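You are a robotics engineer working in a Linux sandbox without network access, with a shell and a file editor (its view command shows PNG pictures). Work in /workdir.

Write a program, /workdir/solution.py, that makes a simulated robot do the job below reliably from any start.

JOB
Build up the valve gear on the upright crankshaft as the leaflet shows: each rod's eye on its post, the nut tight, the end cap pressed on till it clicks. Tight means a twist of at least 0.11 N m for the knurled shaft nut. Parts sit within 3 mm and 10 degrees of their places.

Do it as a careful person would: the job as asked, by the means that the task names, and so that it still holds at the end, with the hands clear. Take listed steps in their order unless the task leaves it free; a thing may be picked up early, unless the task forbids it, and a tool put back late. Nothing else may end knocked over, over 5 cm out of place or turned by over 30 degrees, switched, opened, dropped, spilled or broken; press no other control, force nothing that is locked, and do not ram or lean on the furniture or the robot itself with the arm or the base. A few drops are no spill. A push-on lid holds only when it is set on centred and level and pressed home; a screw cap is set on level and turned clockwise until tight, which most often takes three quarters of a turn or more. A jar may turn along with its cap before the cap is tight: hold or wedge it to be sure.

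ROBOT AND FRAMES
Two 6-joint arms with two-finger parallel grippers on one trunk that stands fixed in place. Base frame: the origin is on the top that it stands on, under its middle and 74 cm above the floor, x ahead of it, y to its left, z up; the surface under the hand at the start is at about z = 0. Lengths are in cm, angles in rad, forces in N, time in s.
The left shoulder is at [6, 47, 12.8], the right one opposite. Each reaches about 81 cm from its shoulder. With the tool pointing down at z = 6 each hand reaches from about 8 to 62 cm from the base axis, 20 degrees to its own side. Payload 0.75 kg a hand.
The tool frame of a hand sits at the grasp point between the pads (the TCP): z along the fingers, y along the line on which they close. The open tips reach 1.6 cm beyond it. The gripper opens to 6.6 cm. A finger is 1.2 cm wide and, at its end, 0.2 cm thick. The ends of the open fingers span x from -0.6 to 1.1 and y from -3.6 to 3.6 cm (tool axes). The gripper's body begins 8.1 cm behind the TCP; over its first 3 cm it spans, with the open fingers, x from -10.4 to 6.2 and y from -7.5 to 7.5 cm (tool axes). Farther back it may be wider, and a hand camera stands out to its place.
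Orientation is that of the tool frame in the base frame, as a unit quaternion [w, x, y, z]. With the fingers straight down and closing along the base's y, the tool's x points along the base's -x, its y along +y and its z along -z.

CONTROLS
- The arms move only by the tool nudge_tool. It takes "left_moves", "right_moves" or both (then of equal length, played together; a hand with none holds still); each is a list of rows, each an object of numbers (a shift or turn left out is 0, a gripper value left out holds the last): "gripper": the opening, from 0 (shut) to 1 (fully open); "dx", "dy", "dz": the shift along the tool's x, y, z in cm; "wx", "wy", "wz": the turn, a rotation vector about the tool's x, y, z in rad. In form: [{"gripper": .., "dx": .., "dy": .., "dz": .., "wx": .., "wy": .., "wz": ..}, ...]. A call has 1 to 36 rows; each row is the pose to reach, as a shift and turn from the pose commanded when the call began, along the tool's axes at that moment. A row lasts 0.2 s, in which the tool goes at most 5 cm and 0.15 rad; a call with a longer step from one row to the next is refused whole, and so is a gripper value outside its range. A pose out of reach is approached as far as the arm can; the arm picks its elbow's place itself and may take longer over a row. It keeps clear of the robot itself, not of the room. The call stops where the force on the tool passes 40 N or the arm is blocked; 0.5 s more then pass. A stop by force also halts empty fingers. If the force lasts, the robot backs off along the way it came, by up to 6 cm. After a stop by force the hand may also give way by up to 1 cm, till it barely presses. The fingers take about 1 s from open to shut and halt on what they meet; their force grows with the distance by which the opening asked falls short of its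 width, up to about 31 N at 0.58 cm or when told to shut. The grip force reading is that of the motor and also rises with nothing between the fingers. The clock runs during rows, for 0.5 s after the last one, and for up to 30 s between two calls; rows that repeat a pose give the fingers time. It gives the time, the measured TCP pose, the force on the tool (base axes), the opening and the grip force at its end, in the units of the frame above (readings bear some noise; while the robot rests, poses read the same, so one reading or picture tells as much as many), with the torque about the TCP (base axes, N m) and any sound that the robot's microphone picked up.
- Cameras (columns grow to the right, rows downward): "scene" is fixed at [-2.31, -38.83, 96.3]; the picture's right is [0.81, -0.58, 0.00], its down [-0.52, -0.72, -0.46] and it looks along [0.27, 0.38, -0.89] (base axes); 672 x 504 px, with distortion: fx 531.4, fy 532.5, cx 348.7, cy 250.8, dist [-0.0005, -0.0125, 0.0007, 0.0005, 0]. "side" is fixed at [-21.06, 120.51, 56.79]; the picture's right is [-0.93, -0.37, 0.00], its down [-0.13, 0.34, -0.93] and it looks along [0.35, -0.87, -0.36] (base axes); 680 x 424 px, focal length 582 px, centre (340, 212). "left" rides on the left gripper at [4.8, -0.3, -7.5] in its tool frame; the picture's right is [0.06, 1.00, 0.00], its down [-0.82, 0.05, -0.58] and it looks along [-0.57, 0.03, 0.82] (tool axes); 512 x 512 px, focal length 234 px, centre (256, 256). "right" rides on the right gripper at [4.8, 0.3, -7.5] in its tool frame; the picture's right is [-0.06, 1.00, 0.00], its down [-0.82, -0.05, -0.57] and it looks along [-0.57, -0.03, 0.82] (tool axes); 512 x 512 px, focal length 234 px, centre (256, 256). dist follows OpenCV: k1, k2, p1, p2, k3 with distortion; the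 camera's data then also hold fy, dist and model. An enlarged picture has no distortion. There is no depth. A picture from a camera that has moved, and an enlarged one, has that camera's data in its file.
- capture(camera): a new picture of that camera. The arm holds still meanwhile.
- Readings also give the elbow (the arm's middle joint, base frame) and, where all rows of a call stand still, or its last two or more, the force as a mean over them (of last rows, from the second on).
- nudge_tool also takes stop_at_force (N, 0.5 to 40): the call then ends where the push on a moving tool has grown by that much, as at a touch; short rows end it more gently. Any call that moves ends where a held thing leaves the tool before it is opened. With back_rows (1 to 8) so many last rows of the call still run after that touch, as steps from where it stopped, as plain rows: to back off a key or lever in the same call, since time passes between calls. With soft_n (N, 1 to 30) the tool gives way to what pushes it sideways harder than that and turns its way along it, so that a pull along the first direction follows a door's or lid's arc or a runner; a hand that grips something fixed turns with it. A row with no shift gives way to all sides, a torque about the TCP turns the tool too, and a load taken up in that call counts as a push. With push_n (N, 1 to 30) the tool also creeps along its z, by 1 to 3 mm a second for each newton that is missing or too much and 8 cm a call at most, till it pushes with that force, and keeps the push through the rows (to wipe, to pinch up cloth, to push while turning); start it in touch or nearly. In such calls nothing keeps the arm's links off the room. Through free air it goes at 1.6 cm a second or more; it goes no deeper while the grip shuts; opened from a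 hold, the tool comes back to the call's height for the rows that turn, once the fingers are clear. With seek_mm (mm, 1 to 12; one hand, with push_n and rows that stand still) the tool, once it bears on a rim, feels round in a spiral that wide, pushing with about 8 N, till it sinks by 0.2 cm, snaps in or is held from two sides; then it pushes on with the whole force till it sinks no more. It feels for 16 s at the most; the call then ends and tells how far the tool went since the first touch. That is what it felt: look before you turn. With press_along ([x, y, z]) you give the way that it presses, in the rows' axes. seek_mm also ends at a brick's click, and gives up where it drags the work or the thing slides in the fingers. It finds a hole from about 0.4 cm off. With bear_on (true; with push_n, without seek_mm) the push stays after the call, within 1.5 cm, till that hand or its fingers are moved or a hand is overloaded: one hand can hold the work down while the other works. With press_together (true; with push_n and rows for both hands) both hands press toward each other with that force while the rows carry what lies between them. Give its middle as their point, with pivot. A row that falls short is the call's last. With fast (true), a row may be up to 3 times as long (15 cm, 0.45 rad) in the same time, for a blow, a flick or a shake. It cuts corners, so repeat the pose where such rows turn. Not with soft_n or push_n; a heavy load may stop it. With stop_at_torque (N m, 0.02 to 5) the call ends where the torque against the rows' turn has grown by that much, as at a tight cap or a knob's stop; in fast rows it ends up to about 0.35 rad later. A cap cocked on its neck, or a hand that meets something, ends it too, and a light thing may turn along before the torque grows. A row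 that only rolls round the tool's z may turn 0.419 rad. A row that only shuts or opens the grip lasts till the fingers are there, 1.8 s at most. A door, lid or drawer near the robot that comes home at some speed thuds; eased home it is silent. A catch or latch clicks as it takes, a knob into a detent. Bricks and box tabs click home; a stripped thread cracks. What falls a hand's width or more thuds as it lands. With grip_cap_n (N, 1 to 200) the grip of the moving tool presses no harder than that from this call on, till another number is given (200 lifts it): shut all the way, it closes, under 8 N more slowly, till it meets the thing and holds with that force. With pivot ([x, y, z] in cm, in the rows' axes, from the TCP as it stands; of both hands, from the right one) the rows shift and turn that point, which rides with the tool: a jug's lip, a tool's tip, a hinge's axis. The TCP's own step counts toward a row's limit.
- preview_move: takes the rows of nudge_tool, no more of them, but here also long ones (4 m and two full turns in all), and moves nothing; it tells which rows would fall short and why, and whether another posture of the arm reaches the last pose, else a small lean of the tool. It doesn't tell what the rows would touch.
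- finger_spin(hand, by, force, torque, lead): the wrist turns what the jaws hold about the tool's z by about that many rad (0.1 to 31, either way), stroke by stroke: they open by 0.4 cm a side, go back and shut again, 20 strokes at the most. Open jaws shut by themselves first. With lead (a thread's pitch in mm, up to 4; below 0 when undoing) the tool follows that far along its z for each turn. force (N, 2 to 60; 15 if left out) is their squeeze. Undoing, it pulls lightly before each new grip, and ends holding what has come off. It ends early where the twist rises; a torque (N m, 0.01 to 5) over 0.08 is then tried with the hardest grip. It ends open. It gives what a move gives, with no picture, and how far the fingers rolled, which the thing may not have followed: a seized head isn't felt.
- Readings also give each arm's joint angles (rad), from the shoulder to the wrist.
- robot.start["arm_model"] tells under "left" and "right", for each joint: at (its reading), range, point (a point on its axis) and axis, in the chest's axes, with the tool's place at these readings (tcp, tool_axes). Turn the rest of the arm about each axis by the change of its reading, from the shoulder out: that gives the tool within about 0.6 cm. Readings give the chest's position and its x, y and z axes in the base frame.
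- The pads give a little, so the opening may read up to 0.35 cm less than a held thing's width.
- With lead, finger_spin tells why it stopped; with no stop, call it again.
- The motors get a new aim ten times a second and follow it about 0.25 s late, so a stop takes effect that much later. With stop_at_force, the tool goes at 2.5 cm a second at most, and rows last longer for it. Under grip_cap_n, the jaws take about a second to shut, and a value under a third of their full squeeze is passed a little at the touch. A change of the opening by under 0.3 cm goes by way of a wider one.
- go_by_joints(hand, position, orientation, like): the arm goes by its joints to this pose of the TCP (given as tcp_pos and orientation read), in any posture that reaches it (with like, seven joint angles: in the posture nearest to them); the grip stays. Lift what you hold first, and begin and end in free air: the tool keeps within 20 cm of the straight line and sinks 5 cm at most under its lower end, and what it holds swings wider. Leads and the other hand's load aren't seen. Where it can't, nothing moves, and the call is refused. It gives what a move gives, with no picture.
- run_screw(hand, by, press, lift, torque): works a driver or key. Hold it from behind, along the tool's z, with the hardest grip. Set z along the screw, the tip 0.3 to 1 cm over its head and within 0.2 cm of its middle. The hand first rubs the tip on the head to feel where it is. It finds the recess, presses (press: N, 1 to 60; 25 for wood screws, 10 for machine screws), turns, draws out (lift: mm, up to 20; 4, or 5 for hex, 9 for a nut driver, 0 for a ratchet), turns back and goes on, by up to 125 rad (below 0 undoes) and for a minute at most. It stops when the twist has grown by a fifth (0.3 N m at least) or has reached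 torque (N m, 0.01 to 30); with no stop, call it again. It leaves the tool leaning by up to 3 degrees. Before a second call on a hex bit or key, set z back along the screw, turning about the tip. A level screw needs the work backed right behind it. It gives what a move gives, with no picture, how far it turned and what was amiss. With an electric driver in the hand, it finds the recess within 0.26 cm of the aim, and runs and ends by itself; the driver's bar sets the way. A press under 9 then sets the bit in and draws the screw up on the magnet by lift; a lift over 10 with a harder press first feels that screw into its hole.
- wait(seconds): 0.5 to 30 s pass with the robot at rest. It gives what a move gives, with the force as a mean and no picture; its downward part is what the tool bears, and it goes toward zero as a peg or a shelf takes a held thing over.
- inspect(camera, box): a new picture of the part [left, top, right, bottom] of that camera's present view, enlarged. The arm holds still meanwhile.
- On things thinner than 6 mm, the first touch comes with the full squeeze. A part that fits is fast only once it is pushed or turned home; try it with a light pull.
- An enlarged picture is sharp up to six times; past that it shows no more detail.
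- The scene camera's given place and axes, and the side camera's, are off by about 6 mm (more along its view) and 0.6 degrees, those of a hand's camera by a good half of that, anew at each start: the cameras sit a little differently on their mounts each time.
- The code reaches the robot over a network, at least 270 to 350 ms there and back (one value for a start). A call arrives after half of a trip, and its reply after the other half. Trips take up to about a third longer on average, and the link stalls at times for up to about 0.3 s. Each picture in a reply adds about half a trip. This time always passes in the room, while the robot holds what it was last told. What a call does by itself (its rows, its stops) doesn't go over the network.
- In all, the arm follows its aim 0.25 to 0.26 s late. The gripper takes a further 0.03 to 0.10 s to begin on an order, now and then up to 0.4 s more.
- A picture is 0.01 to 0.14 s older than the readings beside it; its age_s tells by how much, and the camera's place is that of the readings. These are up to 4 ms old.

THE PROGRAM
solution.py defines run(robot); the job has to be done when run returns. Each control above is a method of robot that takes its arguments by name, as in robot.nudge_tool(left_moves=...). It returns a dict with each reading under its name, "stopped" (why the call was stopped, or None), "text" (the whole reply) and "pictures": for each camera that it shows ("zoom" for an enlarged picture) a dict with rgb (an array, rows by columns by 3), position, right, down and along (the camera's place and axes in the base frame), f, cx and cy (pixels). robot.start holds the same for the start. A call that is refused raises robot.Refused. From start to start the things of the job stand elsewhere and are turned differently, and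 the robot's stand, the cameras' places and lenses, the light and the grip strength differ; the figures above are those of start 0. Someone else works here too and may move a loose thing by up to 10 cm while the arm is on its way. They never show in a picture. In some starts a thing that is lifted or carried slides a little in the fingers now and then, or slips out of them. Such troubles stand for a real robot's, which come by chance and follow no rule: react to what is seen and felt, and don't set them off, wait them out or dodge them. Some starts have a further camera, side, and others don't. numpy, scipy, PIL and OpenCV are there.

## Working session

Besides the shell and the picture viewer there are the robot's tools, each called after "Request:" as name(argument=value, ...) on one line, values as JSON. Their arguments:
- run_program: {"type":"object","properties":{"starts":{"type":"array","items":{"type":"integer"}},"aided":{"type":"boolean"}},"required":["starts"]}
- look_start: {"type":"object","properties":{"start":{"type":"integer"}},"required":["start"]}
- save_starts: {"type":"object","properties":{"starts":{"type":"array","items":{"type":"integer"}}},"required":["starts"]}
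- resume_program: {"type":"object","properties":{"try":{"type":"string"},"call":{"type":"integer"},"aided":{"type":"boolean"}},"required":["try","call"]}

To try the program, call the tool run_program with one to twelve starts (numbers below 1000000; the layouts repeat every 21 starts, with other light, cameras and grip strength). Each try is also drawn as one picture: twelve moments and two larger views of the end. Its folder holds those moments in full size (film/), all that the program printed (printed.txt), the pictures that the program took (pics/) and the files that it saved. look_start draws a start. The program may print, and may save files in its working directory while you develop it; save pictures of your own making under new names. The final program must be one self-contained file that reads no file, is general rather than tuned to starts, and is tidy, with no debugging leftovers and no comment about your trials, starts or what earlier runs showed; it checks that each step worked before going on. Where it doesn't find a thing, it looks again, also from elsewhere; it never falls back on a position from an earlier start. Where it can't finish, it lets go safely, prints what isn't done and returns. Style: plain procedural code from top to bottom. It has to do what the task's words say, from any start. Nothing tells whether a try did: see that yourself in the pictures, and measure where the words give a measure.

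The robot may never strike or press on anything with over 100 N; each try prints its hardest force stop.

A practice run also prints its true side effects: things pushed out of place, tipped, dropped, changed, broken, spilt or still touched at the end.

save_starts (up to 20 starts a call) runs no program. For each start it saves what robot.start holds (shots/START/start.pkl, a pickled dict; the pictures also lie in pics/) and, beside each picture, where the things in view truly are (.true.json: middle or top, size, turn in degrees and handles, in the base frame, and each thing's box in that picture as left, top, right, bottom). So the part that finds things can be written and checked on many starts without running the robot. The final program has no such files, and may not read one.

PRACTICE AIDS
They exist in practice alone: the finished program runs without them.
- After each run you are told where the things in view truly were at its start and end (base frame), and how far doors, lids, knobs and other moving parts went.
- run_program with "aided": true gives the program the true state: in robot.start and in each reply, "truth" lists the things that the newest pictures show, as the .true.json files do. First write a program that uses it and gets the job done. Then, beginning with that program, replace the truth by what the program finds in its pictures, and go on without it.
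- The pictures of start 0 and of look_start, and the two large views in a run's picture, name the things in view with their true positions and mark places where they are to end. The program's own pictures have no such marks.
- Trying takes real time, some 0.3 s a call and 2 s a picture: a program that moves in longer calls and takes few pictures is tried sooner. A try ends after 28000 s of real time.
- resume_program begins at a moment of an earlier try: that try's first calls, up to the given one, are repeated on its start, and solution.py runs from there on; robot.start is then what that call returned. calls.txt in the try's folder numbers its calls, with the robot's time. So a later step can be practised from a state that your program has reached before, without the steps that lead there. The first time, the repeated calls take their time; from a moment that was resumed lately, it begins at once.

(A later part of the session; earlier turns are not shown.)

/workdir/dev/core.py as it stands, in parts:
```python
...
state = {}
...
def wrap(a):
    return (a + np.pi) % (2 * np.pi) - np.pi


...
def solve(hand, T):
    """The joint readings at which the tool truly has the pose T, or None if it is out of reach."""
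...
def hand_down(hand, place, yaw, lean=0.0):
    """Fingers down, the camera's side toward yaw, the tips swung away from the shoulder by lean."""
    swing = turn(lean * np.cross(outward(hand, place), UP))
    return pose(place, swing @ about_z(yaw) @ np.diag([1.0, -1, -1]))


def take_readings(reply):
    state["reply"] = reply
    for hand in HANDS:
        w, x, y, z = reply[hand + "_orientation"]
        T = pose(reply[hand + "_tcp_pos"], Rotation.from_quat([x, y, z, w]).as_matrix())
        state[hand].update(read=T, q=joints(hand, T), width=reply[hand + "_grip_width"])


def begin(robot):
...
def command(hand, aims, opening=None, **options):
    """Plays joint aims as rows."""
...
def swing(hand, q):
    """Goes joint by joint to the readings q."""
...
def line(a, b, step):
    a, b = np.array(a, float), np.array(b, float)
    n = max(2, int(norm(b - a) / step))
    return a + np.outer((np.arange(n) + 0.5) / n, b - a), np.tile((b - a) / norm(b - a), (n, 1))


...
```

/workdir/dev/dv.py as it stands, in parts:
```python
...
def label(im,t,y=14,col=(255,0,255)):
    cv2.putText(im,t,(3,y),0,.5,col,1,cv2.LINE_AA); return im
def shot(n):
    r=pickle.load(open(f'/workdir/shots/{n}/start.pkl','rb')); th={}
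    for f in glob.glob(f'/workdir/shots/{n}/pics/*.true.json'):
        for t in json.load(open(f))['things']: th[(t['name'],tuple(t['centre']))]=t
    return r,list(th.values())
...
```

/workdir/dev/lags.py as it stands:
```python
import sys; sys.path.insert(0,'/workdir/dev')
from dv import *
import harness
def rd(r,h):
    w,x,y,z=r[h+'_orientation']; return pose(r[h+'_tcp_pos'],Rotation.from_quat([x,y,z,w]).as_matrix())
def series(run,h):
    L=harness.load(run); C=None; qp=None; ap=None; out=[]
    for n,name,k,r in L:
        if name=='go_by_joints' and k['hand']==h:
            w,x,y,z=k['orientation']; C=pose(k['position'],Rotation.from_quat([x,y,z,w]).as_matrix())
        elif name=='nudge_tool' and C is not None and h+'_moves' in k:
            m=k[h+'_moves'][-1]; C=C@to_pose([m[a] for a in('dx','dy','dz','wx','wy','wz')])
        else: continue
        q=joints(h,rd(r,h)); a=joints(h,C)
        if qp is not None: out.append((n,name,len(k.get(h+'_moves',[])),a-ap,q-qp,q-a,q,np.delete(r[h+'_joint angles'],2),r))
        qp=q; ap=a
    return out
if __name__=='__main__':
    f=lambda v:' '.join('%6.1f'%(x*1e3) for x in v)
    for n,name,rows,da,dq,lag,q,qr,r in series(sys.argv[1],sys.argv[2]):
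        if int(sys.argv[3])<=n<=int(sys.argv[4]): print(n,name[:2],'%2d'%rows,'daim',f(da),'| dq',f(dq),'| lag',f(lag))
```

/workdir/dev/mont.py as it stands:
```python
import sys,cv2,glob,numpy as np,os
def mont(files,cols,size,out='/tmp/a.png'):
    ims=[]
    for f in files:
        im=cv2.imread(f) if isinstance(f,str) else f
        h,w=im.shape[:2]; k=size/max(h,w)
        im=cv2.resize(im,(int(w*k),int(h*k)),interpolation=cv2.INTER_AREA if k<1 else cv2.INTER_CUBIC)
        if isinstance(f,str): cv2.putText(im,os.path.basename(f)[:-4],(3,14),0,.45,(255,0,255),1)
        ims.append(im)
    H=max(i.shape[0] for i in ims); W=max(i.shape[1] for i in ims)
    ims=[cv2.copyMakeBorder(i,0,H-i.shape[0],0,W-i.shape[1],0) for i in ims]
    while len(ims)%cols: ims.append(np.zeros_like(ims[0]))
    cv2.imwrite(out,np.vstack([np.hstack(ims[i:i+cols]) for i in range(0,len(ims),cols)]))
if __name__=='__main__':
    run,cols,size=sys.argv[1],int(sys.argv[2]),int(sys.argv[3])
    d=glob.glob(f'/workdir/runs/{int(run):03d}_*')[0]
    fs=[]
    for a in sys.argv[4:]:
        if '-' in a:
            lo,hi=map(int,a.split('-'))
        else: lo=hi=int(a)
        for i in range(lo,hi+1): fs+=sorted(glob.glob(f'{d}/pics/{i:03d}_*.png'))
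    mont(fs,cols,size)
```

View /workdir/start0/pics/000_scene.png

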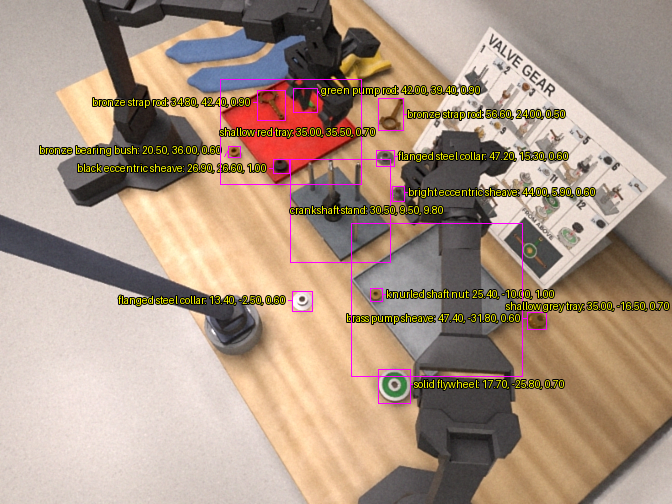

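```bash
cd /workdir; tail -n 70 runs/012_start18/out.txt | cut -c1-200; for s in 0 4 10 12 14 18; do echo == $s; cat runs/012_start$s/printed.txt | tail -n 2 | cut -c1-200; grep -c . runs/012_start$s/out.txt; grep TROUBLE runs/012_start$s/out.txt | cut -c1-120; done
```

```text
[341]   aim [ 0.028  0.095 -0.013] 2
[342] peck 14.1 (np.float64(0.16), np.float64(0.0), 0) [ 0.211 -0.367 13.838] [-2.5, 1.7, 11.0]
[344] held green rod 0.74 [ 0.17   0.137  0.095  0.116 -0.038 -0.009]
[347]   aim [ 0.012  0.011 -0.019] 2
[348] peck 14.1 (np.float64(-0.07999999999999996), np.float64(0.13856406460551018), 0) [-0.02   0.047 13.131] [-4.1, 5.1, -2.1]
[349] bottom [0.04  0.012 0.005] [6.3, -8.5, 5.3]
[350] held green rod 0.71 [ 0.013  0.013  0.012 -0.001 -0.008 -0.004]
[352] seat green rod 0.72 [ 0.099  0.024  0.038 -0.003 -0.024 -0.006]
[353] DONE 7 [('green pump r', [31.8, 9.5, 13.4], -1.0, 0)]
[353] CHECKPOINT done7 call 353 t 562.3
[357] look collar 0.81 [ 0.032 -0.223 -0.092  0.003  0.002  0.   ]
[357] take collar left direct True [10.111 -6.243 -0.029] lean 0.00
[359] at grasp [-0.017 -0.036  0.051]
[360] width 2.08
[361] CHECKPOINT held8 call 361 t 576.1
[364] held collar 0.82 [ 0.002  0.027  0.109  0.    -0.001  0.001]
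[365]   aim [0.009 0.069 0.001] 0
[366] peck 19.65 (0, 0, 0) [ 0.153 -0.267 18.629] [-2.4, 3.1, 0.0]
[370]   aim [ 0.033 -0.08  -0.03 ] 2
[371] peck 17.1 (0, 0, 0) [ 0.06  -0.052 16.386] [-2.4, 2.5, 4.1]
[373] bottom [ 0.077 -0.089 -0.09 ] [4.7, -5.4, 4.1]
[374] held collar 0.81 [-0.003  0.008  0.009  0.007  0.005  0.003]
[376] seat collar 0.82 [-0.007 -0.09  -0.078 -0.004  0.002  0.   ]
[377] DONE 8 [('flanged stee', [29.0, 9.5, 12.2], -68.0, 0), ('flanged stee', [29.0, 9.5, 14.5], -63.0, 0)]
[377] CHECKPOINT done8 call 377 t 600.4
[382] look flywheel 0.86 [-0.06  -0.079  0.019  0.002 -0.002 -0.018]
[382] take flywheel right direct False [ 36.622 -36.561   0.019] lean 0.00
[384] at grasp [ 0.039 -0.    -0.015]
[385] width 5.64
[387] held flywheel 0.85 [ 0.002 -0.01   0.088  0.003  0.001  0.004]
[389] held flywheel 0.85 [ 0.005 -0.01   0.003 -0.002 -0.     0.015]
[391] set down at [17.979 -4.032 -0.066] 0.0035168479833633925
[398] look flywheel 0.84 [ 0.026 -0.21   0.011  0.001 -0.005 -0.034]
[398] take flywheel left direct True [18.005 -4.242  0.011] lean 0.00
[401] at grasp [-0.135 -0.014 -0.059]
[402] width 5.61
[403] CHECKPOINT held9 call 403 t 643.7
[406] held flywheel 0.84 [-0.001  0.014 -0.002 -0.002  0.     0.026]
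[409]   aim [-0.014 -0.096  0.018] 2
[410] peck 19.65 (0, 0, 0) [ 0.154 -0.201 18.912] [-1.0, 2.7, 0.2]
[414]   aim [ 0.056 -0.119  0.017] 2
[415] peck 17.1 (0, 0, 0) [ 0.014 -0.047 16.344] [-1.1, 0.9, -1.5]
[417] bottom [ 0.041 -0.067 -0.081] [3.2, -5.2, 5.0]
[418] held flywheel 0.84 [ 0.    -0.007  0.002 -0.006 -0.001  0.018]
[420] seat flywheel 0.82 [ 0.042 -0.076 -0.096 -0.001  0.001 -0.029]
[421] DONE 9 [('solid flywhe', [29.0, 9.5, 15.7], -90.0, 0)]
[421] CHECKPOINT done9 call 421 t 670.0
[425] look coupling 0.85 [-0.098 -0.034  0.072 -0.001  0.    -0.024]
[425] take coupling right direct False [ 32.46  -26.485   0.472] lean 0.00
[427] at grasp [ 0.065 -0.026 -0.071]
[428] width 2.88
[430] held coupling 0.85 [ 0.039 -0.     0.147 -0.004 -0.004  0.011]
[433] held coupling 0.85 [ 0.019 -0.006 -0.008 -0.003 -0.001 -0.   ]
[435] set down at [18.009  8.093  0.001] 0.00046384929816336933
[439] TROUBLE no clear way for the left arm | time: 699.9 left_tcp_pos: [39.3, 37.49, 25.43] left_orientation: [-0.011, -0.003, 1.0, 0.006] left_ft_force: [2.9, -0.5, -0.1] left_torque: [0.07, -0.01, 
[439] TROUBLE no clear way for the left arm | time: 699.9 left_tcp_pos: [39.3, 37.49, 25.43] left_orientation: [-0.011, -0.003, 1.0, 0.006] left_ft_force: [2.9, -0.5, -0.1] left_torque: [0.07, -0.01, 
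[439] TROUBLE no clear way for the left arm | time: 699.9 left_tcp_pos: [39.3, 37.49, 25.43] left_orientation: [-0.011, -0.003, 1.0, 0.006] left_ft_force: [2.9, -0.5, -0.1] left_torque: [0.07, -0.01, 
[439] TROUBLE no clear way for the left arm | time: 699.9 left_tcp_pos: [39.3, 37.49, 25.43] left_orientation: [-0.011, -0.003, 1.0, 0.006] left_ft_force: [2.9, -0.5, -0.1] left_torque: [0.07, -0.01, 
[439] Traceback (most recent call last):
  File "/workdir/dev/harness.py", line 26, in wrap
    try: fn(spy)
         ~~^^^^^
  File "solution.py", line 6, in main
    setup(robot); collect(); save('survey'); steps(0,11)
                                             ~~~~~^^^^^^
  File "/workdir/dev/aided.py", line 49, in steps
    else: raise Trouble('gave up')
          ^^^^^^^^^^^^^^^^^^^^^^^^
core.Trouble: gave up

== 0
core.Trouble: still holding
wall 209 cpu 15
39
[78] TROUBLE the bush jams on the way down | time: 134.2 left_tcp_pos: [29.04, 8.61, 12.51] left_orientation: [0.029, 0.
    print('TROUBLE',e,'|',state['reply']['text'][:200].replace('\n',' ')); recover()
== 4
core.Trouble: still holding
wall 213 cpu 15
40
[80] TROUBLE the bush jams on the way down | time: 136.1 left_tcp_pos: [28.63, -1.58, 12.36] left_orientation: [0.015, 0
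    print('TROUBLE',e,'|',state['reply']['text'][:200].replace('\n',' ')); recover()
== 10
core.Trouble: gave up
wall 190 cpu 16
26
[80] TROUBLE no clear way for the right arm | time: 129.3 left_tcp_pos: [40.67, 36.89, 25.35] left_orientation: [0.021, 
[80] TROUBLE no clear way for the right arm | time: 129.3 left_tcp_pos: [40.67, 36.89, 25.35] left_orientation: [0.021, 
[80] TROUBLE no clear way for the right arm | time: 129.3 left_tcp_pos: [40.67, 36.89, 25.35] left_orientation: [0.021, 
[80] TROUBLE no clear way for the right arm | time: 129.3 left_tcp_pos: [40.67, 36.89, 25.35] left_orientation: [0.021, 
== 12
core.Trouble: gave up
wall 585 cpu 25
101
[210] TROUBLE the collar is not where it was seen | time: 337.4 left_tcp_pos: [39.35, 37.26, 25.39] left_orientation: [-
[214] TROUBLE no clear way for the left arm | time: 344.7 left_tcp_pos: [39.32, 37.26, 25.41] left_orientation: [-0.013,
[214] TROUBLE no clear way for the left arm | time: 344.7 left_tcp_pos: [39.32, 37.26, 25.41] left_orientation: [-0.013,
[214] TROUBLE no clear way for the left arm | time: 344.7 left_tcp_pos: [39.32, 37.26, 25.41] left_orientation: [-0.013,
== 14
core.Trouble: still holding
wall 477 cpu 17
98
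[182] TROUBLE the black sheave jams on the way down | time: 284.4 left_tcp_pos: [28.79, -0.53, 13.0] left_orientation: [
    print('TROUBLE',e,'|',state['reply']['text'][:200].replace('\n',' ')); recover()
== 18
core.Trouble: gave up
wall 1379 cpu 41
227
[439] TROUBLE no clear way for the left arm | time: 699.9 left_tcp_pos: [39.3, 37.49, 25.43] left_orientation: [-0.011, 
[439] TROUBLE no clear way for the left arm | time: 699.9 left_tcp_pos: [39.3, 37.49, 25.43] left_orientation: [-0.011, 
[439] TROUBLE no clear way for the left arm | time: 699.9 left_tcp_pos: [39.3, 37.49, 25.43] left_orientation: [-0.011, 
[439] TROUBLE no clear way for the left arm | time: 699.9 left_tcp_pos: [39.3, 37.49, 25.43] left_orientation: [-0.011, 
```

```bash
cd /workdir; ls runs/012_start18 runs/012_start18/film; python3 - <<'E'
import sys; sys.path.insert(0,'dev')
from dv import *
r,th=shot(0)
for t in th: print(t)
E
```

```text
runs/012_start18:
calls.txt
film
film.png
log.pkl
notes
out.txt
pics
printed.txt
solution.py
state_done0.pkl
state_done1.pkl
state_done2.pkl
state_done3.pkl
state_done4.pkl
state_done5.pkl
state_done6.pkl
state_done7.pkl
state_done8.pkl
state_done9.pkl
state_held0.pkl
state_held1.pkl
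state_held2.pkl
state_held3.pkl
state_held4.pkl
state_held5.pkl
state_held6.pkl
state_held7.pkl
state_held8.pkl
state_held9.pkl
state_survey.pkl
survey.pkl

runs/012_start18/film:
00_0s.png
01_26s.png
02_66s.png
03_90s.png
04_129s.png
05_166s.png
06_231s.png
07_288s.png
08_397s.png
09_490s.png
10_639s.png
11_700s.png
{'name': 'bronze bearing bush', 'centre': [20.5, 36.0, 0.6], 'size': [2.6, 2.6, 1.2], 'yaw': -38.0, 'tilt': 0, 'foot_top_z': [0.0, 1.2], 'box': [434, 32, 467, 67]}
{'name': 'bright eccentric sheave', 'centre': [44.0, 5.9, 0.6], 'size': [3.5, 3.5, 1.2], 'yaw': 143.0, 'tilt': 0, 'foot_top_z': [0.0, 1.2], 'box': [163, 229, 185, 252]}
{'name': 'bronze strap rod', 'centre': [56.6, 24.0, 0.5], 'size': [9.7, 4.8, 0.9], 'yaw': 31.0, 'tilt': 0, 'foot_top_z': [0.0, 0.9], 'box': [262, 287, 297, 327]}
{'name': 'black eccentric sheave', 'centre': [26.9, 26.6, 1.0], 'size': [3.5, 3.5, 1.2], 'yaw': -104.0, 'tilt': 0, 'foot_top_z': [0.4, 1.6], 'box': [325, 99, 357, 135]}
{'name': 'bronze strap rod', 'centre': [34.8, 42.4, 0.9], 'size': [9.7, 4.8, 0.9], 'yaw': -96.0, 'tilt': 0, 'foot_top_z': [0.4, 1.3], 'box': [406, 180, 482, 218]}
{'name': 'flanged steel collar', 'centre': [47.2, 15.3, 0.6], 'size': [4.0, 4.0, 1.1], 'yaw': 73.0, 'tilt': 0, 'foot_top_z': [0.0, 1.1], 'box': [224, 250, 249, 272]}
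{'name': 'brass pump sheave', 'centre': [47.4, -31.8, 0.6], 'size': [3.5, 3.5, 1.2], 'yaw': 73.0, 'tilt': 0, 'foot_top_z': [0.0, 1.2]}
{'name': 'green pump rod', 'centre': [42.0, 39.4, 0.9], 'size': [8.3, 4.8, 0.9], 'yaw': -90.0, 'tilt': 0, 'foot_top_z': [0.5, 1.4], 'box': [406, 227, 429, 244]}
{'name': 'flanged steel collar', 'centre': [13.4, -2.5, 0.6], 'size': [4.0, 4.0, 1.1], 'yaw': 62.0, 'tilt': 0, 'foot_top_z': [0.0, 1.1]}
{'name': 'solid flywheel', 'centre': [17.7, -25.8, 0.7], 'size': [5.7, 5.7, 1.4], 'yaw': -89.0, 'tilt': 0, 'foot_top_z': [0.0, 1.4]}
{'name': 'black drive coupling', 'centre': [49.0, -0.4, 0.5], 'size': [3.0, 3.0, 1.0], 'yaw': 126.0, 'tilt': 0, 'foot_top_z': [0.0, 1.0]}
{'name': 'knurled shaft nut', 'centre': [25.4, -10.0, 1.0], 'size': [2.3, 2.3, 1.2], 'yaw': -91.0, 'tilt': 0, 'foot_top_z': [0.4, 1.6], 'box': [0, 70, 4, 85]}
{'name': 'domed end cap', 'centre': [39.9, -17.4, 1.2], 'size': [1.6, 1.6, 1.6], 'yaw': -143.0, 'tilt': 0, 'foot_top_z': [0.4, 2.0]}
{'name': 'crankshaft stand', 'centre': [30.5, 9.5, 9.8], 'size': [19.0, 12.6, 19.7], 'yaw': -90.0, 'tilt': 0, 'foot_top_z': [0.0, 19.7], 'box': [43, 66, 277, 218]}
{'name': 'shallow grey tray', 'centre': [35.0, -16.5, 0.7], 'size': [24.0, 23.0, 1.3], 'yaw': -90.0, 'tilt': 0, 'foot_top_z': [0.0, 1.3], 'box': [0, 49, 95, 239]}
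{'name': 'shallow red tray', 'centre': [35.0, 35.5, 0.7], 'size': [24.0, 23.0, 1.3], 'yaw': -90.0, 'tilt': 0, 'foot_top_z': [0.0, 1.4], 'box': [289, 77, 512, 266]}
```

```bash
cd /workdir; python3 dev/lags.py runs/012_start18 left 325 420; sed -n '/^\[32[5-9]\]/,/^\[349\]/p' runs/012_start18/out.txt | cut -c1-150
```

```text
325 nu  2 daim   -0.0    0.0   -0.0   -9.9  -11.8   11.6 | dq   -0.6    2.4    1.9   -5.8   -6.3   13.8 | lag    1.9   10.1    1.1   -1.2    2.6    1.7
326 nu  2 daim   -0.0    0.0   -0.0   13.2   11.1  -18.9 | dq   -2.1    1.3   -0.7   16.5    7.1  -21.2 | lag   -0.2   11.4    0.3    2.0   -1.4   -0.6
327 nu  2 daim    0.0    0.0    0.0  -14.8  -13.9   15.8 | dq    0.9   -1.4    2.6  -13.8   -9.2   15.8 | lag    0.7   10.0    3.0    3.0    3.3   -0.5
328 nu  7 daim   -0.0   33.9    0.0   -0.0    0.0    0.0 | dq    3.3   12.0    1.4   -1.0   -1.8    1.4 | lag    4.0  -11.9    4.4    2.0    1.4    0.8
329 nu  5 daim    0.0  -44.4  -34.0    0.0   34.1   -0.0 | dq   -3.4   -0.7  -20.2   -2.1   26.9   -1.2 | lag    0.7   31.8   18.1   -0.1   -5.8   -0.4
331 nu  2 daim  -18.1   34.0  -20.2   48.4   22.2  -33.4 | dq  -18.3    8.9  -25.0   42.8   24.9  -29.9 | lag    0.4    6.8   13.3   -5.6   -3.2    3.2
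332 nu  2 daim    0.0    0.0    0.0    5.2    3.8   10.1 | dq   -0.2    0.8   -1.3    7.3    1.0    3.5 | lag    0.2    7.5   12.1   -3.5   -6.1   -3.4
333 nu  2 daim    0.0    0.0    0.0   -9.6    4.4   -9.7 | dq    0.4    1.4    0.5   -3.1    8.6   -5.4 | lag    0.5    8.9   12.6    2.9   -1.8    0.9
334 nu  2 daim    0.0    0.0    0.0    8.8  -14.3   12.1 | dq   -0.3   -0.4    0.4    2.0   -8.9    7.4 | lag    0.2    8.4   12.9   -4.0    3.5   -3.7
335 nu  8 daim    0.0   42.0    0.0    0.0    0.0    0.0 | dq   -0.9   22.2   -7.8    4.6   -0.8    0.5 | lag   -0.7  -11.3    5.2    0.6    2.8   -3.2
336 nu  4 daim    0.0  -41.7  -26.6   -0.0   28.8    1.6 | dq    0.4    3.1  -17.9   -0.4   21.9    3.4 | lag   -0.3   33.5   13.9    0.2   -4.1   -1.4
338 nu  2 daim   35.2   71.6  -89.2  -92.0  104.5   35.4 | dq   34.0   48.0  -94.0  -88.4  109.6   37.3 | lag   -1.5    9.9    9.1    3.8    0.9    0.5
339 nu  2 daim   -0.0    0.0   -0.0   -4.1    1.1    0.0 | dq   -0.2    0.2   -0.1   -0.0   -0.2   -0.2 | lag   -1.7   10.2    9.0    7.9   -0.4    0.3
340 nu  2 daim    0.0   -0.0    0.0   -3.7    1.4    0.0 | dq   -0.2    0.2    0.5   -6.8    1.9   -0.6 | lag   -1.9   10.3    9.5    4.8    0.1   -0.3
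341 nu  2 daim    0.0    0.0    0.0   11.5  -10.0    0.0 | dq    0.1    6.3   -8.1    1.8    3.1    2.1 | lag   -1.7   16.6    1.4   -4.9   13.1    1.9
342 nu  8 daim   -0.0   45.0   -0.0   -0.0    0.0   -0.0 | dq    2.7   15.3    5.9    3.9  -16.0   -0.4 | lag    0.9  -13.1    7.3   -1.0   -2.8    1.4
343 nu  5 daim    0.0  -46.0  -29.0    0.0   21.6   -8.0 | dq   -1.2   -2.3  -19.1    1.8   20.6  -11.9 | lag   -0.2   30.6   17.2    0.8   -3.8   -2.5
345 nu  2 daim  -43.7  -87.5  155.7  101.3 -139.1  -27.3 | dq  -41.2  -86.9  144.9   93.1 -133.3  -15.2 | lag    2.3   31.2    6.4   -7.4    2.0    9.6
346 nu  2 daim    0.0    0.0    0.0    1.5   -0.9  -11.9 | dq   -0.4   -1.9    2.0    4.5   -3.0  -20.7 | lag    1.9   29.3    8.4   -4.3   -0.0    0.7
347 nu  2 daim    0.0    0.0    0.0  -10.1    0.0   16.2 | dq    0.6   -0.4    0.1   -3.9   -1.0   12.7 | lag    2.5   28.9    8.6    1.9   -1.0   -2.7
348 nu  9 daim    0.0   51.8    0.0    0.0   -0.0    0.0 | dq    1.3   28.5    2.0   -2.0   -4.6    4.4 | lag    3.8    5.6   10.5   -0.2   -5.6    1.6
349 nu  6 daim    0.5  -37.6   49.2   10.1  -61.9  -16.1 | dq   -3.1  -23.9   42.9    6.4  -53.6  -15.8 | lag    0.2   19.3    4.2   -3.9    2.7    2.0
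351 nu  2 daim    0.0    0.0    0.0    0.0    0.0    0.0 | dq    0.4   -1.0    1.4   -1.5   -1.7    0.5 | lag    0.5   18.3    5.6   -5.4    1.1    2.4
353 nu  6 daim   -0.0   15.7 -315.5    1.5  302.6   24.3 | dq   -0.6   -7.6 -291.8    4.9  291.3   18.4 | lag   -0.1   -4.9   29.3   -2.1  -10.3   -3.5
354 nu  2 daim   -0.0    0.0   -0.0    0.0    0.0    0.0 | dq    0.3    0.8   -1.7   -2.8    1.3   -0.2 | lag    0.2   -4.1   27.7   -4.9   -9.0   -3.7
355 go  0 daim   -7.2   16.9 -205.0  -78.2 -187.2   -4.2 | dq   -4.0   30.1 -223.1  -71.8 -165.5   -0.6 | lag    3.3    9.0    9.6    1.5   12.7   -0.1
356 go  0 daim  578.2  303.4  236.9    8.0 -174.9 2228.7 | dq  574.7  300.7  229.0    5.3 -186.2 2221.9 | lag   -0.2    6.3    1.7   -1.3    1.4   -6.8
358 nu  4 daim   -3.3   39.4   43.6   -8.0  -83.0   -0.0 | dq   -0.5   38.8   48.7   -4.5  -83.5    6.4 | lag    2.6    5.7    6.7    2.2    0.9   -0.4
359 nu  3 daim    0.0    8.3   30.8   11.7  -44.3  -11.1 | dq   -1.0   11.1   23.7    5.7  -37.5  -10.7 | lag    1.6    8.6   -0.4   -3.8    7.8   -0.0
360 nu  2 daim    0.0    0.0    0.0    0.0    0.0    0.0 | dq   -0.8    1.9    0.9    5.8   -2.6   -2.3 | lag    0.8   10.5    0.6    2.0    5.2   -2.3
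361 nu  6 daim    0.0  -67.9  -97.4    0.0  137.6    6.5 | dq   -0.0  -45.1  -72.1   -3.1  122.7    6.5 | lag    0.8   33.3   25.9   -1.1   -9.7   -2.2
362 go  0 daim -484.3 -321.5 -210.5  -10.0  173.5    3.4 | dq -489.6 -321.5 -227.3   -6.6  184.9    6.2 | lag   -4.6   33.3    9.1    2.3    1.6    0.6
363 go  0 daim    8.4  -85.9  330.1    8.0  121.3   -8.0 | dq   12.6  -89.2  321.2    0.3  112.9   -5.9 | lag   -0.4   30.0    0.2   -5.4   -6.7    2.7
365 nu  4 daim   -3.8   -4.4   57.5    1.2  -62.3    7.4 | dq   -2.6  -10.4   68.7    5.5  -56.6    1.0 | lag    0.7   23.9   11.4   -1.1   -1.0   -3.7
366 nu 11 daim    0.0   64.6   -0.0   -0.0    0.0   -0.0 | dq    0.8   44.2   -2.2   -0.2   -0.8    2.5 | lag    1.5    3.5    9.2   -1.3   -1.9   -1.2
367 nu  3 daim    4.9  -58.9   89.3  -10.6  -86.0   -6.7 | dq    0.9  -34.8   85.7   -9.4  -84.6   -3.7 | lag   -2.5   27.6    5.6   -0.0   -0.5    1.8
368 nu  2 daim    0.0    0.0   -0.0   14.5   17.9   10.7 | dq    4.5   -0.5   -0.0    6.1   11.1   13.5 | lag    2.0   27.1    5.6   -8.4   -7.3    4.6
369 nu  2 daim    0.0   -0.0    0.0  -16.8  -12.0  -14.1 | dq   -1.3    0.1   -0.8   -4.9    0.8  -17.5 | lag    0.7   27.3    4.8    3.4    5.5    1.3
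370 nu  2 daim    0.0    0.0    0.0   -1.3   -2.5   18.0 | dq    0.6   -1.1    1.0   -4.1    0.4   16.6 | lag    1.3   26.1    5.8    0.6    8.3   -0.2
371 nu  9 daim    0.0   53.8   -0.0   -0.0    0.0    0.0 | dq   -0.0   30.3   -1.9    1.1   -1.6   -4.3 | lag    1.3    2.7    3.9    1.7    6.7   -4.5
372 nu  5 daim   -3.6  -47.2  114.0   17.8 -131.4  -18.4 | dq   -7.1  -19.3  107.4   15.3 -122.0   -9.1 | lag   -2.2   30.6   -2.7   -0.8   16.2    4.8
373 nu  4 daim    3.4    0.0   15.9   -8.0  -18.8    8.0 | dq    2.6   -6.5   16.6   -5.8  -20.6   -1.3 | lag   -3.0   24.1   -2.0    1.5   14.3   -4.5
375 nu  2 daim    0.0    0.0    0.0    0.0    0.0    0.0 | dq    1.3   -0.3    0.4   -2.7   -0.9    1.6 | lag   -1.7   23.9   -1.7   -1.2   13.4   -2.8
377 nu  5 daim    0.0   17.5 -280.0    0.0  272.5   -0.0 | dq   -0.5    3.6 -270.3    0.6  259.5    0.2 | lag   -2.2   10.0    8.0   -0.6    0.4   -2.6
378 go  0 daim   -7.9   25.7  -86.3    6.8   76.7   -6.5 | dq   -3.9   19.4  -76.1    4.0   68.3   -0.6 | lag    1.8    3.7   18.2   -3.4   -8.0    3.3
379 go  0 daim -723.7 -374.9  494.8   -8.0 -135.9  293.6 | dq -727.4 -354.3  473.6   -2.6 -121.1  285.4 | lag   -1.8   24.3   -3.1    1.9    6.8   -5.0
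395 nu  2 daim    0.0    0.0    0.0    0.0    0.0    0.0 | dq    0.7   -7.6    6.9    0.3   -5.5    0.7 | lag   -1.1   16.7    3.8    2.2    1.3   -4.2
396 go  0 daim 1052.6  433.1 -717.5    0.0  -59.0 -294.1 | dq 1055.1  424.4 -710.8   -0.6  -48.9 -285.8 | lag    1.4    8.0   10.5    1.6   11.3    4.0
397 go  0 daim    5.0  271.8  295.0   -0.0 -201.3    8.0 | dq    4.0  272.9  279.0   -5.7 -203.5    3.1 | lag    0.3    9.2   -5.5   -4.1    9.2   -0.9
399 nu  4 daim   -3.0   39.4   41.3    8.0  -80.7   -0.0 | dq   -1.0   38.6   44.8   10.2  -83.6   -0.1 | lag    2.3    8.3   -1.9   -1.9    6.3   -1.0
400 nu  4 daim   -1.0   21.4   17.4  -13.4  -39.0    0.8 | dq   -4.0   21.2   20.8  -12.2  -40.6   -0.5 | lag   -0.7    8.2    1.5   -0.7    4.7   -2.3
401 nu  2 daim    5.8   -0.0  -18.8   14.7   11.0    1.3 | dq    3.6    1.4   -3.6   10.6    2.0    3.3 | lag   -2.9    9.5   16.7   -4.8   -4.2   -0.3
402 nu  2 daim    0.0    0.0    0.0    0.0    0.0    0.0 | dq   -0.2    4.9  -10.5    1.3    7.2    1.0 | lag   -3.1   14.5    6.2   -3.5    3.0    0.8
403 nu  6 daim    0.0  -65.8  -90.9    0.0  137.7   -0.0 | dq   -0.8  -33.0  -88.5    3.6  139.0    1.6 | lag   -3.9   47.3    8.6    0.1    4.3    2.4
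404 go  0 daim -333.1 -285.2 -318.7  -11.8  583.3 -306.5 | dq -328.1 -295.0 -317.7  -12.7  579.8 -305.0 | lag    1.2   37.5    9.7   -0.7    0.7    3.9
405 go  0 daim    8.4 -105.2  403.9    8.0 -292.7    8.0 | dq    5.1 -104.0  389.2    3.4 -283.9    7.7 | lag   -2.1   38.6   -5.1   -5.3    9.5    3.6
407 nu  5 daim    0.0   19.6   50.5    0.0  -46.8  -33.5 | dq    0.9   -4.4   67.3    4.7  -60.5  -36.8 | lag   -1.2   14.7   11.7   -0.6   -4.3    0.4
408 nu  2 daim   -0.0    0.0   -0.0  -11.7   10.5   16.5 | dq    0.0    1.8   -3.2   -7.2   10.4   14.9 | lag   -1.2   16.5    8.5    3.9   -4.3   -1.3
409 nu  2 daim    0.0    0.0    0.0   -0.7  -15.2  -14.4 | dq    1.0    1.4   -2.0   -2.0    1.3   -9.2 | lag   -0.2   17.9    6.5    2.6   12.1    3.9
410 nu  7 daim    0.0   35.6   -0.0   -0.0    0.0    0.0 | dq   -0.6   22.4    5.9    0.2  -15.6   -1.6 | lag   -0.8    4.6   12.4    2.9   -3.5    2.3
411 nu  3 daim   -3.0  -51.0   72.6   12.0  -80.8    9.8 | dq   -1.7  -26.8   71.0    7.6  -76.7    5.9 | lag    0.6   28.8   10.9   -1.5    0.5   -1.7
412 nu  2 daim    0.0    0.0    0.0  -12.0   24.2  -10.4 | dq    0.8    1.5   -2.2   -9.1   23.0   -7.9 | lag    1.4   30.4    8.7    1.3   -0.7    0.9
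413 nu  2 daim    0.0    0.0   -0.0   11.5  -15.0   14.3 | dq   -0.4   -2.3    1.7    6.7  -16.6    8.2 | lag    1.0   28.1   10.4   -3.4   -2.3   -5.1
414 nu  2 daim    0.0    0.0    0.0  -10.4   18.4  -10.4 | dq    0.1   -0.3    0.4   -5.5   14.6   -5.7 | lag    1.1   27.8   10.8    1.6   -6.2   -0.5
415 nu 10 daim    0.0   62.1    0.0   -0.0   -0.0   -0.0 | dq    2.7   40.7   -4.0   -1.1    2.0   -1.2 | lag    3.7    6.3    6.7    0.5   -4.2   -1.7
416 nu  3 daim    0.3  -50.1   81.4   12.0 -103.5   11.4 | dq   -4.7  -21.2   72.2    8.3  -81.6    6.7 | lag   -1.3   35.2   -2.4   -3.3   17.7   -6.4
417 nu  4 daim    3.4    2.1   17.0   -8.0  -19.1   -8.0 | dq    2.3  -12.9   25.6   -4.1  -30.3    1.1 | lag   -2.4   20.3    6.2    0.6    6.4    2.7
419 nu  2 daim   -0.0    0.0   -0.0    0.0   -0.0   -0.0 | dq    0.2    0.6   -0.6    0.0   -0.0    0.2 | lag   -2.2   20.9    5.6    0.6    6.4    3.0
[327]   aim [ 0.101  0.033 -0.035] 2
[328] peck 14.1 (0, 0, 0) [ 0.027 -0.069 13.861] [-4.4, 4.6, 10.0]
[330] held green rod 0.76 [ 0.02   0.001 -0.099  0.002 -0.048  0.001]
[334]   aim [-0.011  0.073 -0.019] 2
[335] peck 14.1 (0, 0, 0) [ 0.137 -0.298 14.066] [-6.5, 8.2, 11.0]
[337] held green rod 0.61 [-0.199 -0.111 -0.14  -0.115  0.018 -0.006]
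[341]   aim [ 0.028  0.095 -0.013] 2
[342] peck 14.1 (np.float64(0.16), np.float64(0.0), 0) [ 0.211 -0.367 13.838] [-2.5, 1.7, 11.0]
[344] held green rod 0.74 [ 0.17   0.137  0.095  0.116 -0.038 -0.009]
[347]   aim [ 0.012  0.011 -0.019] 2
[348] peck 14.1 (np.float64(-0.07999999999999996), np.float64(0.13856406460551018), 0) [-0.02   0.047 13.131] [-4.1, 5.1, -2.1]
[349] bottom [0.04  0.012 0.005] [6.3, -8.5, 5.3]
```

```bash
cd /workdir; python3 - <<'E'
import sys; sys.path.insert(0,'dev')
from lags import *
S=series('runs/012_start18','left')
f=lambda v:' '.join('%6.1f'%(x*1e3) for x in v)
prev=None
for n,name,rows,da,dq,lag,q,qr,r in S:
    if 337<=n<=349 or 394<=n<=416: print(n,name[:2],'%2d'%rows,'daim',f(da),'| dq',f(dq),'| q-qr',f(q-qr), r['left_orientation'])
    prev=qr
d=np.array([s[6]-s[7] for s in S]); print(d.mean(0)*1e3,d.std(0)*1e3)
print(S[-1][-1]['text'])
E
```

```text
338 nu  2 daim   35.2   71.6  -89.2  -92.0  104.5   35.4 | dq   34.0   48.0  -94.0  -88.4  109.6   37.3 | q-qr   -1.2   -1.4    0.1    1.3    0.4    0.2 [-0.067, 0.997, -0.01, -0.026]
339 nu  2 daim   -0.0    0.0   -0.0   -4.1    1.1    0.0 | dq   -0.2    0.2   -0.1   -0.0   -0.2   -0.2 | q-qr   -1.4   -1.2    2.0    1.2    0.2    0.1 [-0.067, 0.997, -0.01, -0.026]
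340 nu  2 daim    0.0   -0.0    0.0   -3.7    1.4    0.0 | dq   -0.2    0.2    0.5   -6.8    1.9   -0.6 | q-qr   -1.6   -2.0    2.5    1.4    0.1   -0.5 [-0.07, 0.997, -0.01, -0.024]
341 nu  2 daim    0.0    0.0    0.0   11.5  -10.0    0.0 | dq    0.1    6.3   -8.1    1.8    3.1    2.1 | q-qr   -1.5   -1.7   -0.6    1.2    2.1   -0.4 [-0.07, 0.997, -0.009, -0.025]
342 nu  8 daim   -0.0   45.0   -0.0   -0.0    0.0   -0.0 | dq    2.7   15.3    5.9    3.9  -16.0   -0.4 | q-qr    0.2   -1.5    4.2    0.1    0.1    1.2 [-0.071, 0.997, -0.011, -0.028]
343 nu  5 daim    0.0  -46.0  -29.0    0.0   21.6   -8.0 | dq   -1.2   -2.3  -19.1    1.8   20.6  -11.9 | q-qr   -1.0   -1.7    2.2    1.9    0.8   -0.7 [-0.07, 0.997, -0.016, -0.029]
345 nu  2 daim  -43.7  -87.5  155.7  101.3 -139.1  -27.3 | dq  -41.2  -86.9  144.9   93.1 -133.3  -15.2 | q-qr   -1.1   -1.6    4.0    0.1   -1.6    2.1 [-0.011, 0.999, -0.003, -0.045]
346 nu  2 daim    0.0    0.0    0.0    1.5   -0.9  -11.9 | dq   -0.4   -1.9    2.0    4.5   -3.0  -20.7 | q-qr   -1.6   -1.5    2.1    1.6   -0.6    0.4 [-0.008, 0.999, -0.013, -0.046]
347 nu  2 daim    0.0    0.0    0.0  -10.1    0.0   16.2 | dq    0.6   -0.4    0.1   -3.9   -1.0   12.7 | q-qr    1.0   -2.0    2.2   -0.3   -0.5    1.1 [-0.009, 0.999, -0.007, -0.044]
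348 nu  9 daim    0.0   51.8    0.0    0.0   -0.0    0.0 | dq    1.3   28.5    2.0   -2.0   -4.6    4.4 | q-qr    0.3   -1.5    3.1    0.6   -1.1    1.5 [-0.02, 0.998, -0.005, -0.051]
349 nu  6 daim    0.5  -37.6   49.2   10.1  -61.9  -16.1 | dq   -3.1  -23.9   42.9    6.4  -53.6  -15.8 | q-qr   -0.8   -1.4    0.0    0.0    3.3   -0.3 [-0.004, 0.999, -0.01, -0.043]
395 nu  2 daim    0.0    0.0    0.0    0.0    0.0    0.0 | dq    0.7   -7.6    6.9    0.3   -5.5    0.7 | q-qr    0.2   -2.4    1.9   -0.2   -0.5    1.0 [-0.01, 0.001, 1.0, 0.004]
396 go  0 daim 1052.6  433.1 -717.5    0.0  -59.0 -294.1 | dq 1055.1  424.4 -710.8   -0.6  -48.9 -285.8 | q-qr    1.3    0.1    1.1    0.1    0.6    1.1 [0.124, 0.614, 0.773, -0.095]
397 go  0 daim    5.0  271.8  295.0   -0.0 -201.3    8.0 | dq    4.0  272.9  279.0   -5.7 -203.5    3.1 | q-qr    1.2   -1.0    1.1   -1.5   -1.9    3.3 [-0.011, 0.623, 0.782, 0.014]
399 nu  4 daim   -3.0   39.4   41.3    8.0  -80.7   -0.0 | dq   -1.0   38.6   44.8   10.2  -83.6   -0.1 | q-qr    0.2   -1.4    0.9    1.6    1.5   -0.8 [-0.014, 0.622, 0.783, 0.01]
400 nu  4 daim   -1.0   21.4   17.4  -13.4  -39.0    0.8 | dq   -4.0   21.2   20.8  -12.2  -40.6   -0.5 | q-qr    0.2   -2.2    3.7    1.5   -0.1   -1.3 [-0.011, 0.622, 0.783, 0.015]
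401 nu  2 daim    5.8   -0.0  -18.8   14.7   11.0    1.3 | dq    3.6    1.4   -3.6   10.6    2.0    3.3 | q-qr   -0.2   -2.9    4.1    0.0   -2.1    2.0 [-0.014, 0.621, 0.784, 0.011]
402 nu  2 daim    0.0    0.0    0.0    0.0    0.0    0.0 | dq   -0.2    4.9  -10.5    1.3    7.2    1.0 | q-qr   -0.3    0.1    0.6   -0.7    2.1    1.0 [-0.015, 0.62, 0.784, 0.011]
403 nu  6 daim    0.0  -65.8  -90.9    0.0  137.7   -0.0 | dq   -0.8  -33.0  -88.5    3.6  139.0    1.6 | q-qr   -1.1   -0.9    1.1   -0.0   -0.9    2.7 [-0.023, 0.619, 0.785, 0.015]
404 go  0 daim -333.1 -285.2 -318.7  -11.8  583.3 -306.5 | dq -328.1 -295.0 -317.7  -12.7  579.8 -305.0 | q-qr    0.8   -3.0    4.4    1.3   -2.1    1.7 [-0.009, 0.609, 0.793, 0.007]
405 go  0 daim    8.4 -105.2  403.9    8.0 -292.7    8.0 | dq    5.1 -104.0  389.2    3.4 -283.9    7.7 | q-qr   -1.1   -1.0    0.6    0.7   -0.1    0.4 [-0.01, 0.609, 0.793, 0.006]
407 nu  5 daim    0.0   19.6   50.5    0.0  -46.8  -33.5 | dq    0.9   -4.4   67.3    4.7  -60.5  -36.8 | q-qr   -0.2   -3.4    4.8    0.5   -4.6    0.6 [-0.012, 0.624, 0.781, 0.004]
408 nu  2 daim   -0.0    0.0   -0.0  -11.7   10.5   16.5 | dq    0.0    1.8   -3.2   -7.2   10.4   14.9 | q-qr   -0.2   -1.5    1.7    2.2   -1.2   -0.5 [-0.015, 0.618, 0.786, 0.009]
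409 nu  2 daim    0.0    0.0    0.0   -0.7  -15.2  -14.4 | dq    1.0    1.4   -2.0   -2.0    1.3   -9.2 | q-qr    0.8   -0.2   -0.3    0.2    2.1    1.3 [-0.015, 0.622, 0.783, 0.01]
410 nu  7 daim    0.0   35.6   -0.0   -0.0    0.0    0.0 | dq   -0.6   22.4    5.9    0.2  -15.6   -1.6 | q-qr   -1.8   -1.8    3.6    1.4   -3.5   -0.3 [-0.021, 0.622, 0.782, 0.012]
411 nu  3 daim   -3.0  -51.0   72.6   12.0  -80.8    9.8 | dq   -1.7  -26.8   71.0    7.6  -76.7    5.9 | q-qr    0.6   -2.6    3.6    1.1   -1.2    0.6 [-0.007, 0.62, 0.785, 0.003]
412 nu  2 daim    0.0    0.0    0.0  -12.0   24.2  -10.4 | dq    0.8    1.5   -2.2   -9.1   23.0   -7.9 | q-qr    1.4   -1.0    1.4   -0.1   -1.3    0.7 [-0.016, 0.623, 0.782, 0.011]
413 nu  2 daim    0.0    0.0   -0.0   11.5  -15.0   14.3 | dq   -0.4   -2.3    1.7    6.7  -16.6    8.2 | q-qr    1.0   -1.3    3.1   -0.3   -1.9    0.9 [-0.009, 0.62, 0.785, 0.005]
414 nu  2 daim    0.0    0.0    0.0  -10.4   18.4  -10.4 | dq    0.1   -0.3    0.4   -5.5   14.6   -5.7 | q-qr    1.1   -1.6    3.5    0.2   -1.3    2.2 [-0.015, 0.622, 0.783, 0.01]
415 nu 10 daim    0.0   62.1    0.0   -0.0   -0.0   -0.0 | dq    2.7   40.7   -4.0   -1.1    2.0   -1.2 | q-qr   -0.3   -1.9    1.5    0.1   -1.3    1.0 [-0.033, 0.623, 0.781, 0.017]
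416 nu  3 daim    0.3  -50.1   81.4   12.0 -103.5   11.4 | dq   -4.7  -21.2   72.2    8.3  -81.6    6.7 | q-qr    0.0   -2.2    1.7    0.4    1.1    0.7 [-0.02, 0.619, 0.785, 0.008]
[-0.04  -1.738  2.322 -0.066 -0.904  0.738] [0.766 0.965 1.584 1.022 1.534 1.089]
time: 673.4
left_tcp_pos: [39.41, 37.41, 25.33]
left_orientation: [-0.014, -0.002, 1.0, 0.008]
left_ft_force: [7.9, -3.3, 3.5]
left_torque: [0.13, 0.22, -0.02]
left_grip_width: 6.6
left_grasp_force: 0.0
left_joint angles: [0.283, -0.016, 0.0, 1.506, -0.007, 1.682, 0.284]
left_elbow: [11.31, 45.51, 42.89]
right_tcp_pos: [40.07, -37.1, 25.81]
right_orientation: [0.018, -0.003, 1.0, -0.015]
right_ft_force: [0.2, 0.6, -1.3]
right_torque: [0.06, -0.06, 0.02]
right_grip_width: 6.6
right_grasp_force: 0.0
right_joint angles: [0.305, -0.03, 0.0, 1.506, -0.04, 1.639, 0.295]
right_elbow: [10.9, -45.5, 43.0]
chest position: [-0.01, -0.01, 12.78]
chest axes: [[1.0, 0.0001, 0.0], [-0.0001, 1.0, 0.0], [0.0, 0.0, 1.0]]
```

```bash
cd /workdir; cat > /tmp/st.py <<'E'
import sys; sys.path.insert(0,'dev')
from lags import *
W=330
ims=[np.full((W*3//2,W*3//2,3),255,np.uint8) for _ in range(6)]
W=W*3//2
cols={0:(0,0,255),4:(0,160,0),10:(255,0,0),12:(0,150,200),14:(200,0,200),18:(0,0,0)}
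for s,c in cols.items():
  for h in HANDS:
    S=series(f'runs/012_start{s}',h); prev=None
    for n,name,rows,da,dq,lag,q,qr,r in S:
        if prev is not None and name=='nudge_tool':
            for j in range(6):
                pre=np.clip((prev[j]-da[j])*1e3,-58,58); post=lag[j]*1e3
                cv2.circle(ims[j],(int(W/2+pre*4),int(W/2-post*4)),2,c,-1 if abs(da[j])>1e-4 else 1)
        prev=lag
for j,im in enumerate(ims):
    for v in range(-60,61,10):
        cv2.line(im,(int(W/2+v*4),0),(int(W/2+v*4),W),(200,200,200) if v else (90,90,90),1); cv2.line(im,(0,int(W/2+v*4)),(W,int(W/2+v*4)),(200,200,200) if v else (90,90,90),1)
    label(im,f'joint {j}: x = lag if it stayed, y = lag after')
mont(ims,3,W)
E
python3 /tmp/st.py
```

```text
(no output)
```

View /tmp/a.png

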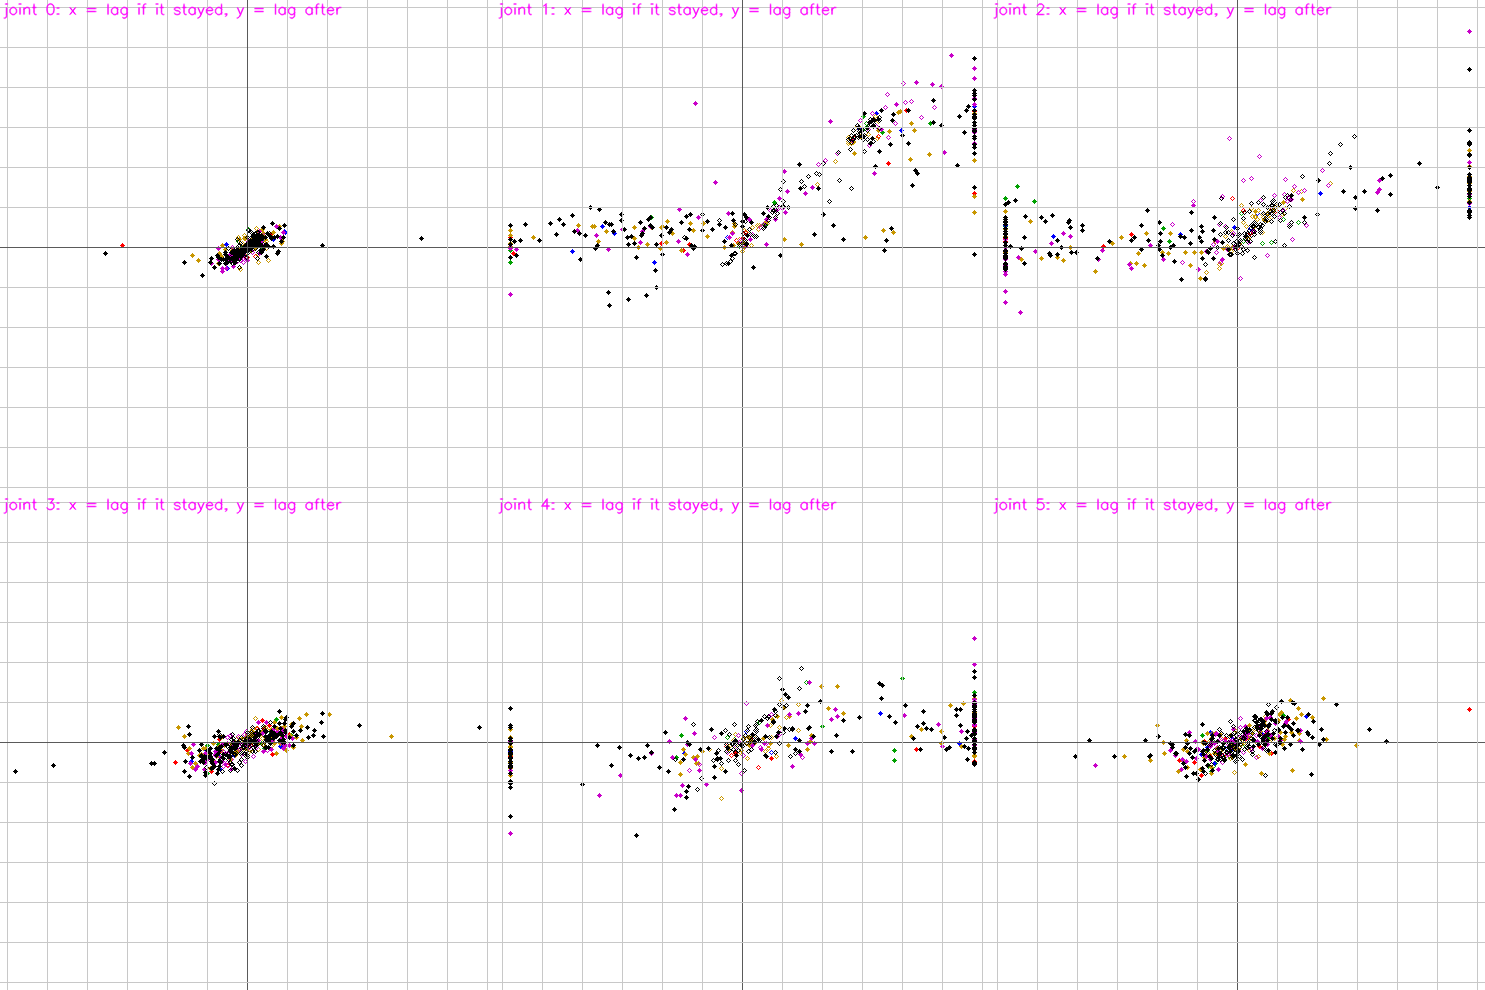

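```bash
cd /workdir; cat > solution.py <<'E'
import sys; sys.path.insert(0,'/workdir/dev')
import core, harness
from core import *
def main(robot):
    begin(robot); h='left'; f=lambda v:' '.join('%6.1f'%(x*1e3) for x in v)
    q0=solve(h,hand_down(h,(30,20,20),np.pi)); swing(h,q0); aim=state[h]['aim'].copy()
    def do(tag,aims):
        q=state[h]['q']; command(h,aims); print('%-8s'%tag,'dq',f(state[h]['q']-q),'| lag',f(state[h]['q']-aims[-1]),'t',state['reply']['time'])
    def wait():
        q=state[h]['q']; take_readings(robot.wait(seconds=1.0)); print('%-8s'%'wait','dq',f(state[h]['q']-q))
    for k in range(4):
        for d in ([0,0,0,0,.02,0],[0,.04,0,0,0,0],[0,0,0,0,-.02,0],[0,-.04,0,0,0,0]):
            aim=aim+d; do('move',[aim]*2)
            if k%2==0: do('still',[aim]); do('still',[aim]*3); wait()
            else: wait(); wait(); do('still',[aim]*3)
    for k in range(6):
        aim=aim+np.array([0,0,0,0,.02*(-1)**k,0]); do('rest6',[aim]*7)
    A=np.array([4,22,16,9,10,9])/1000
    for k in range(8):
        aim=aim+np.array([0,0,0,0,.005*(-1)**k,0]); do('dither',[aim+A*s for s in (1.2,-1.05,0.9,-0.75,0.6,-0.45,0.3,0,0)])
def run(robot): harness.wrap(main,robot)
E
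```

```text
(no output)
```

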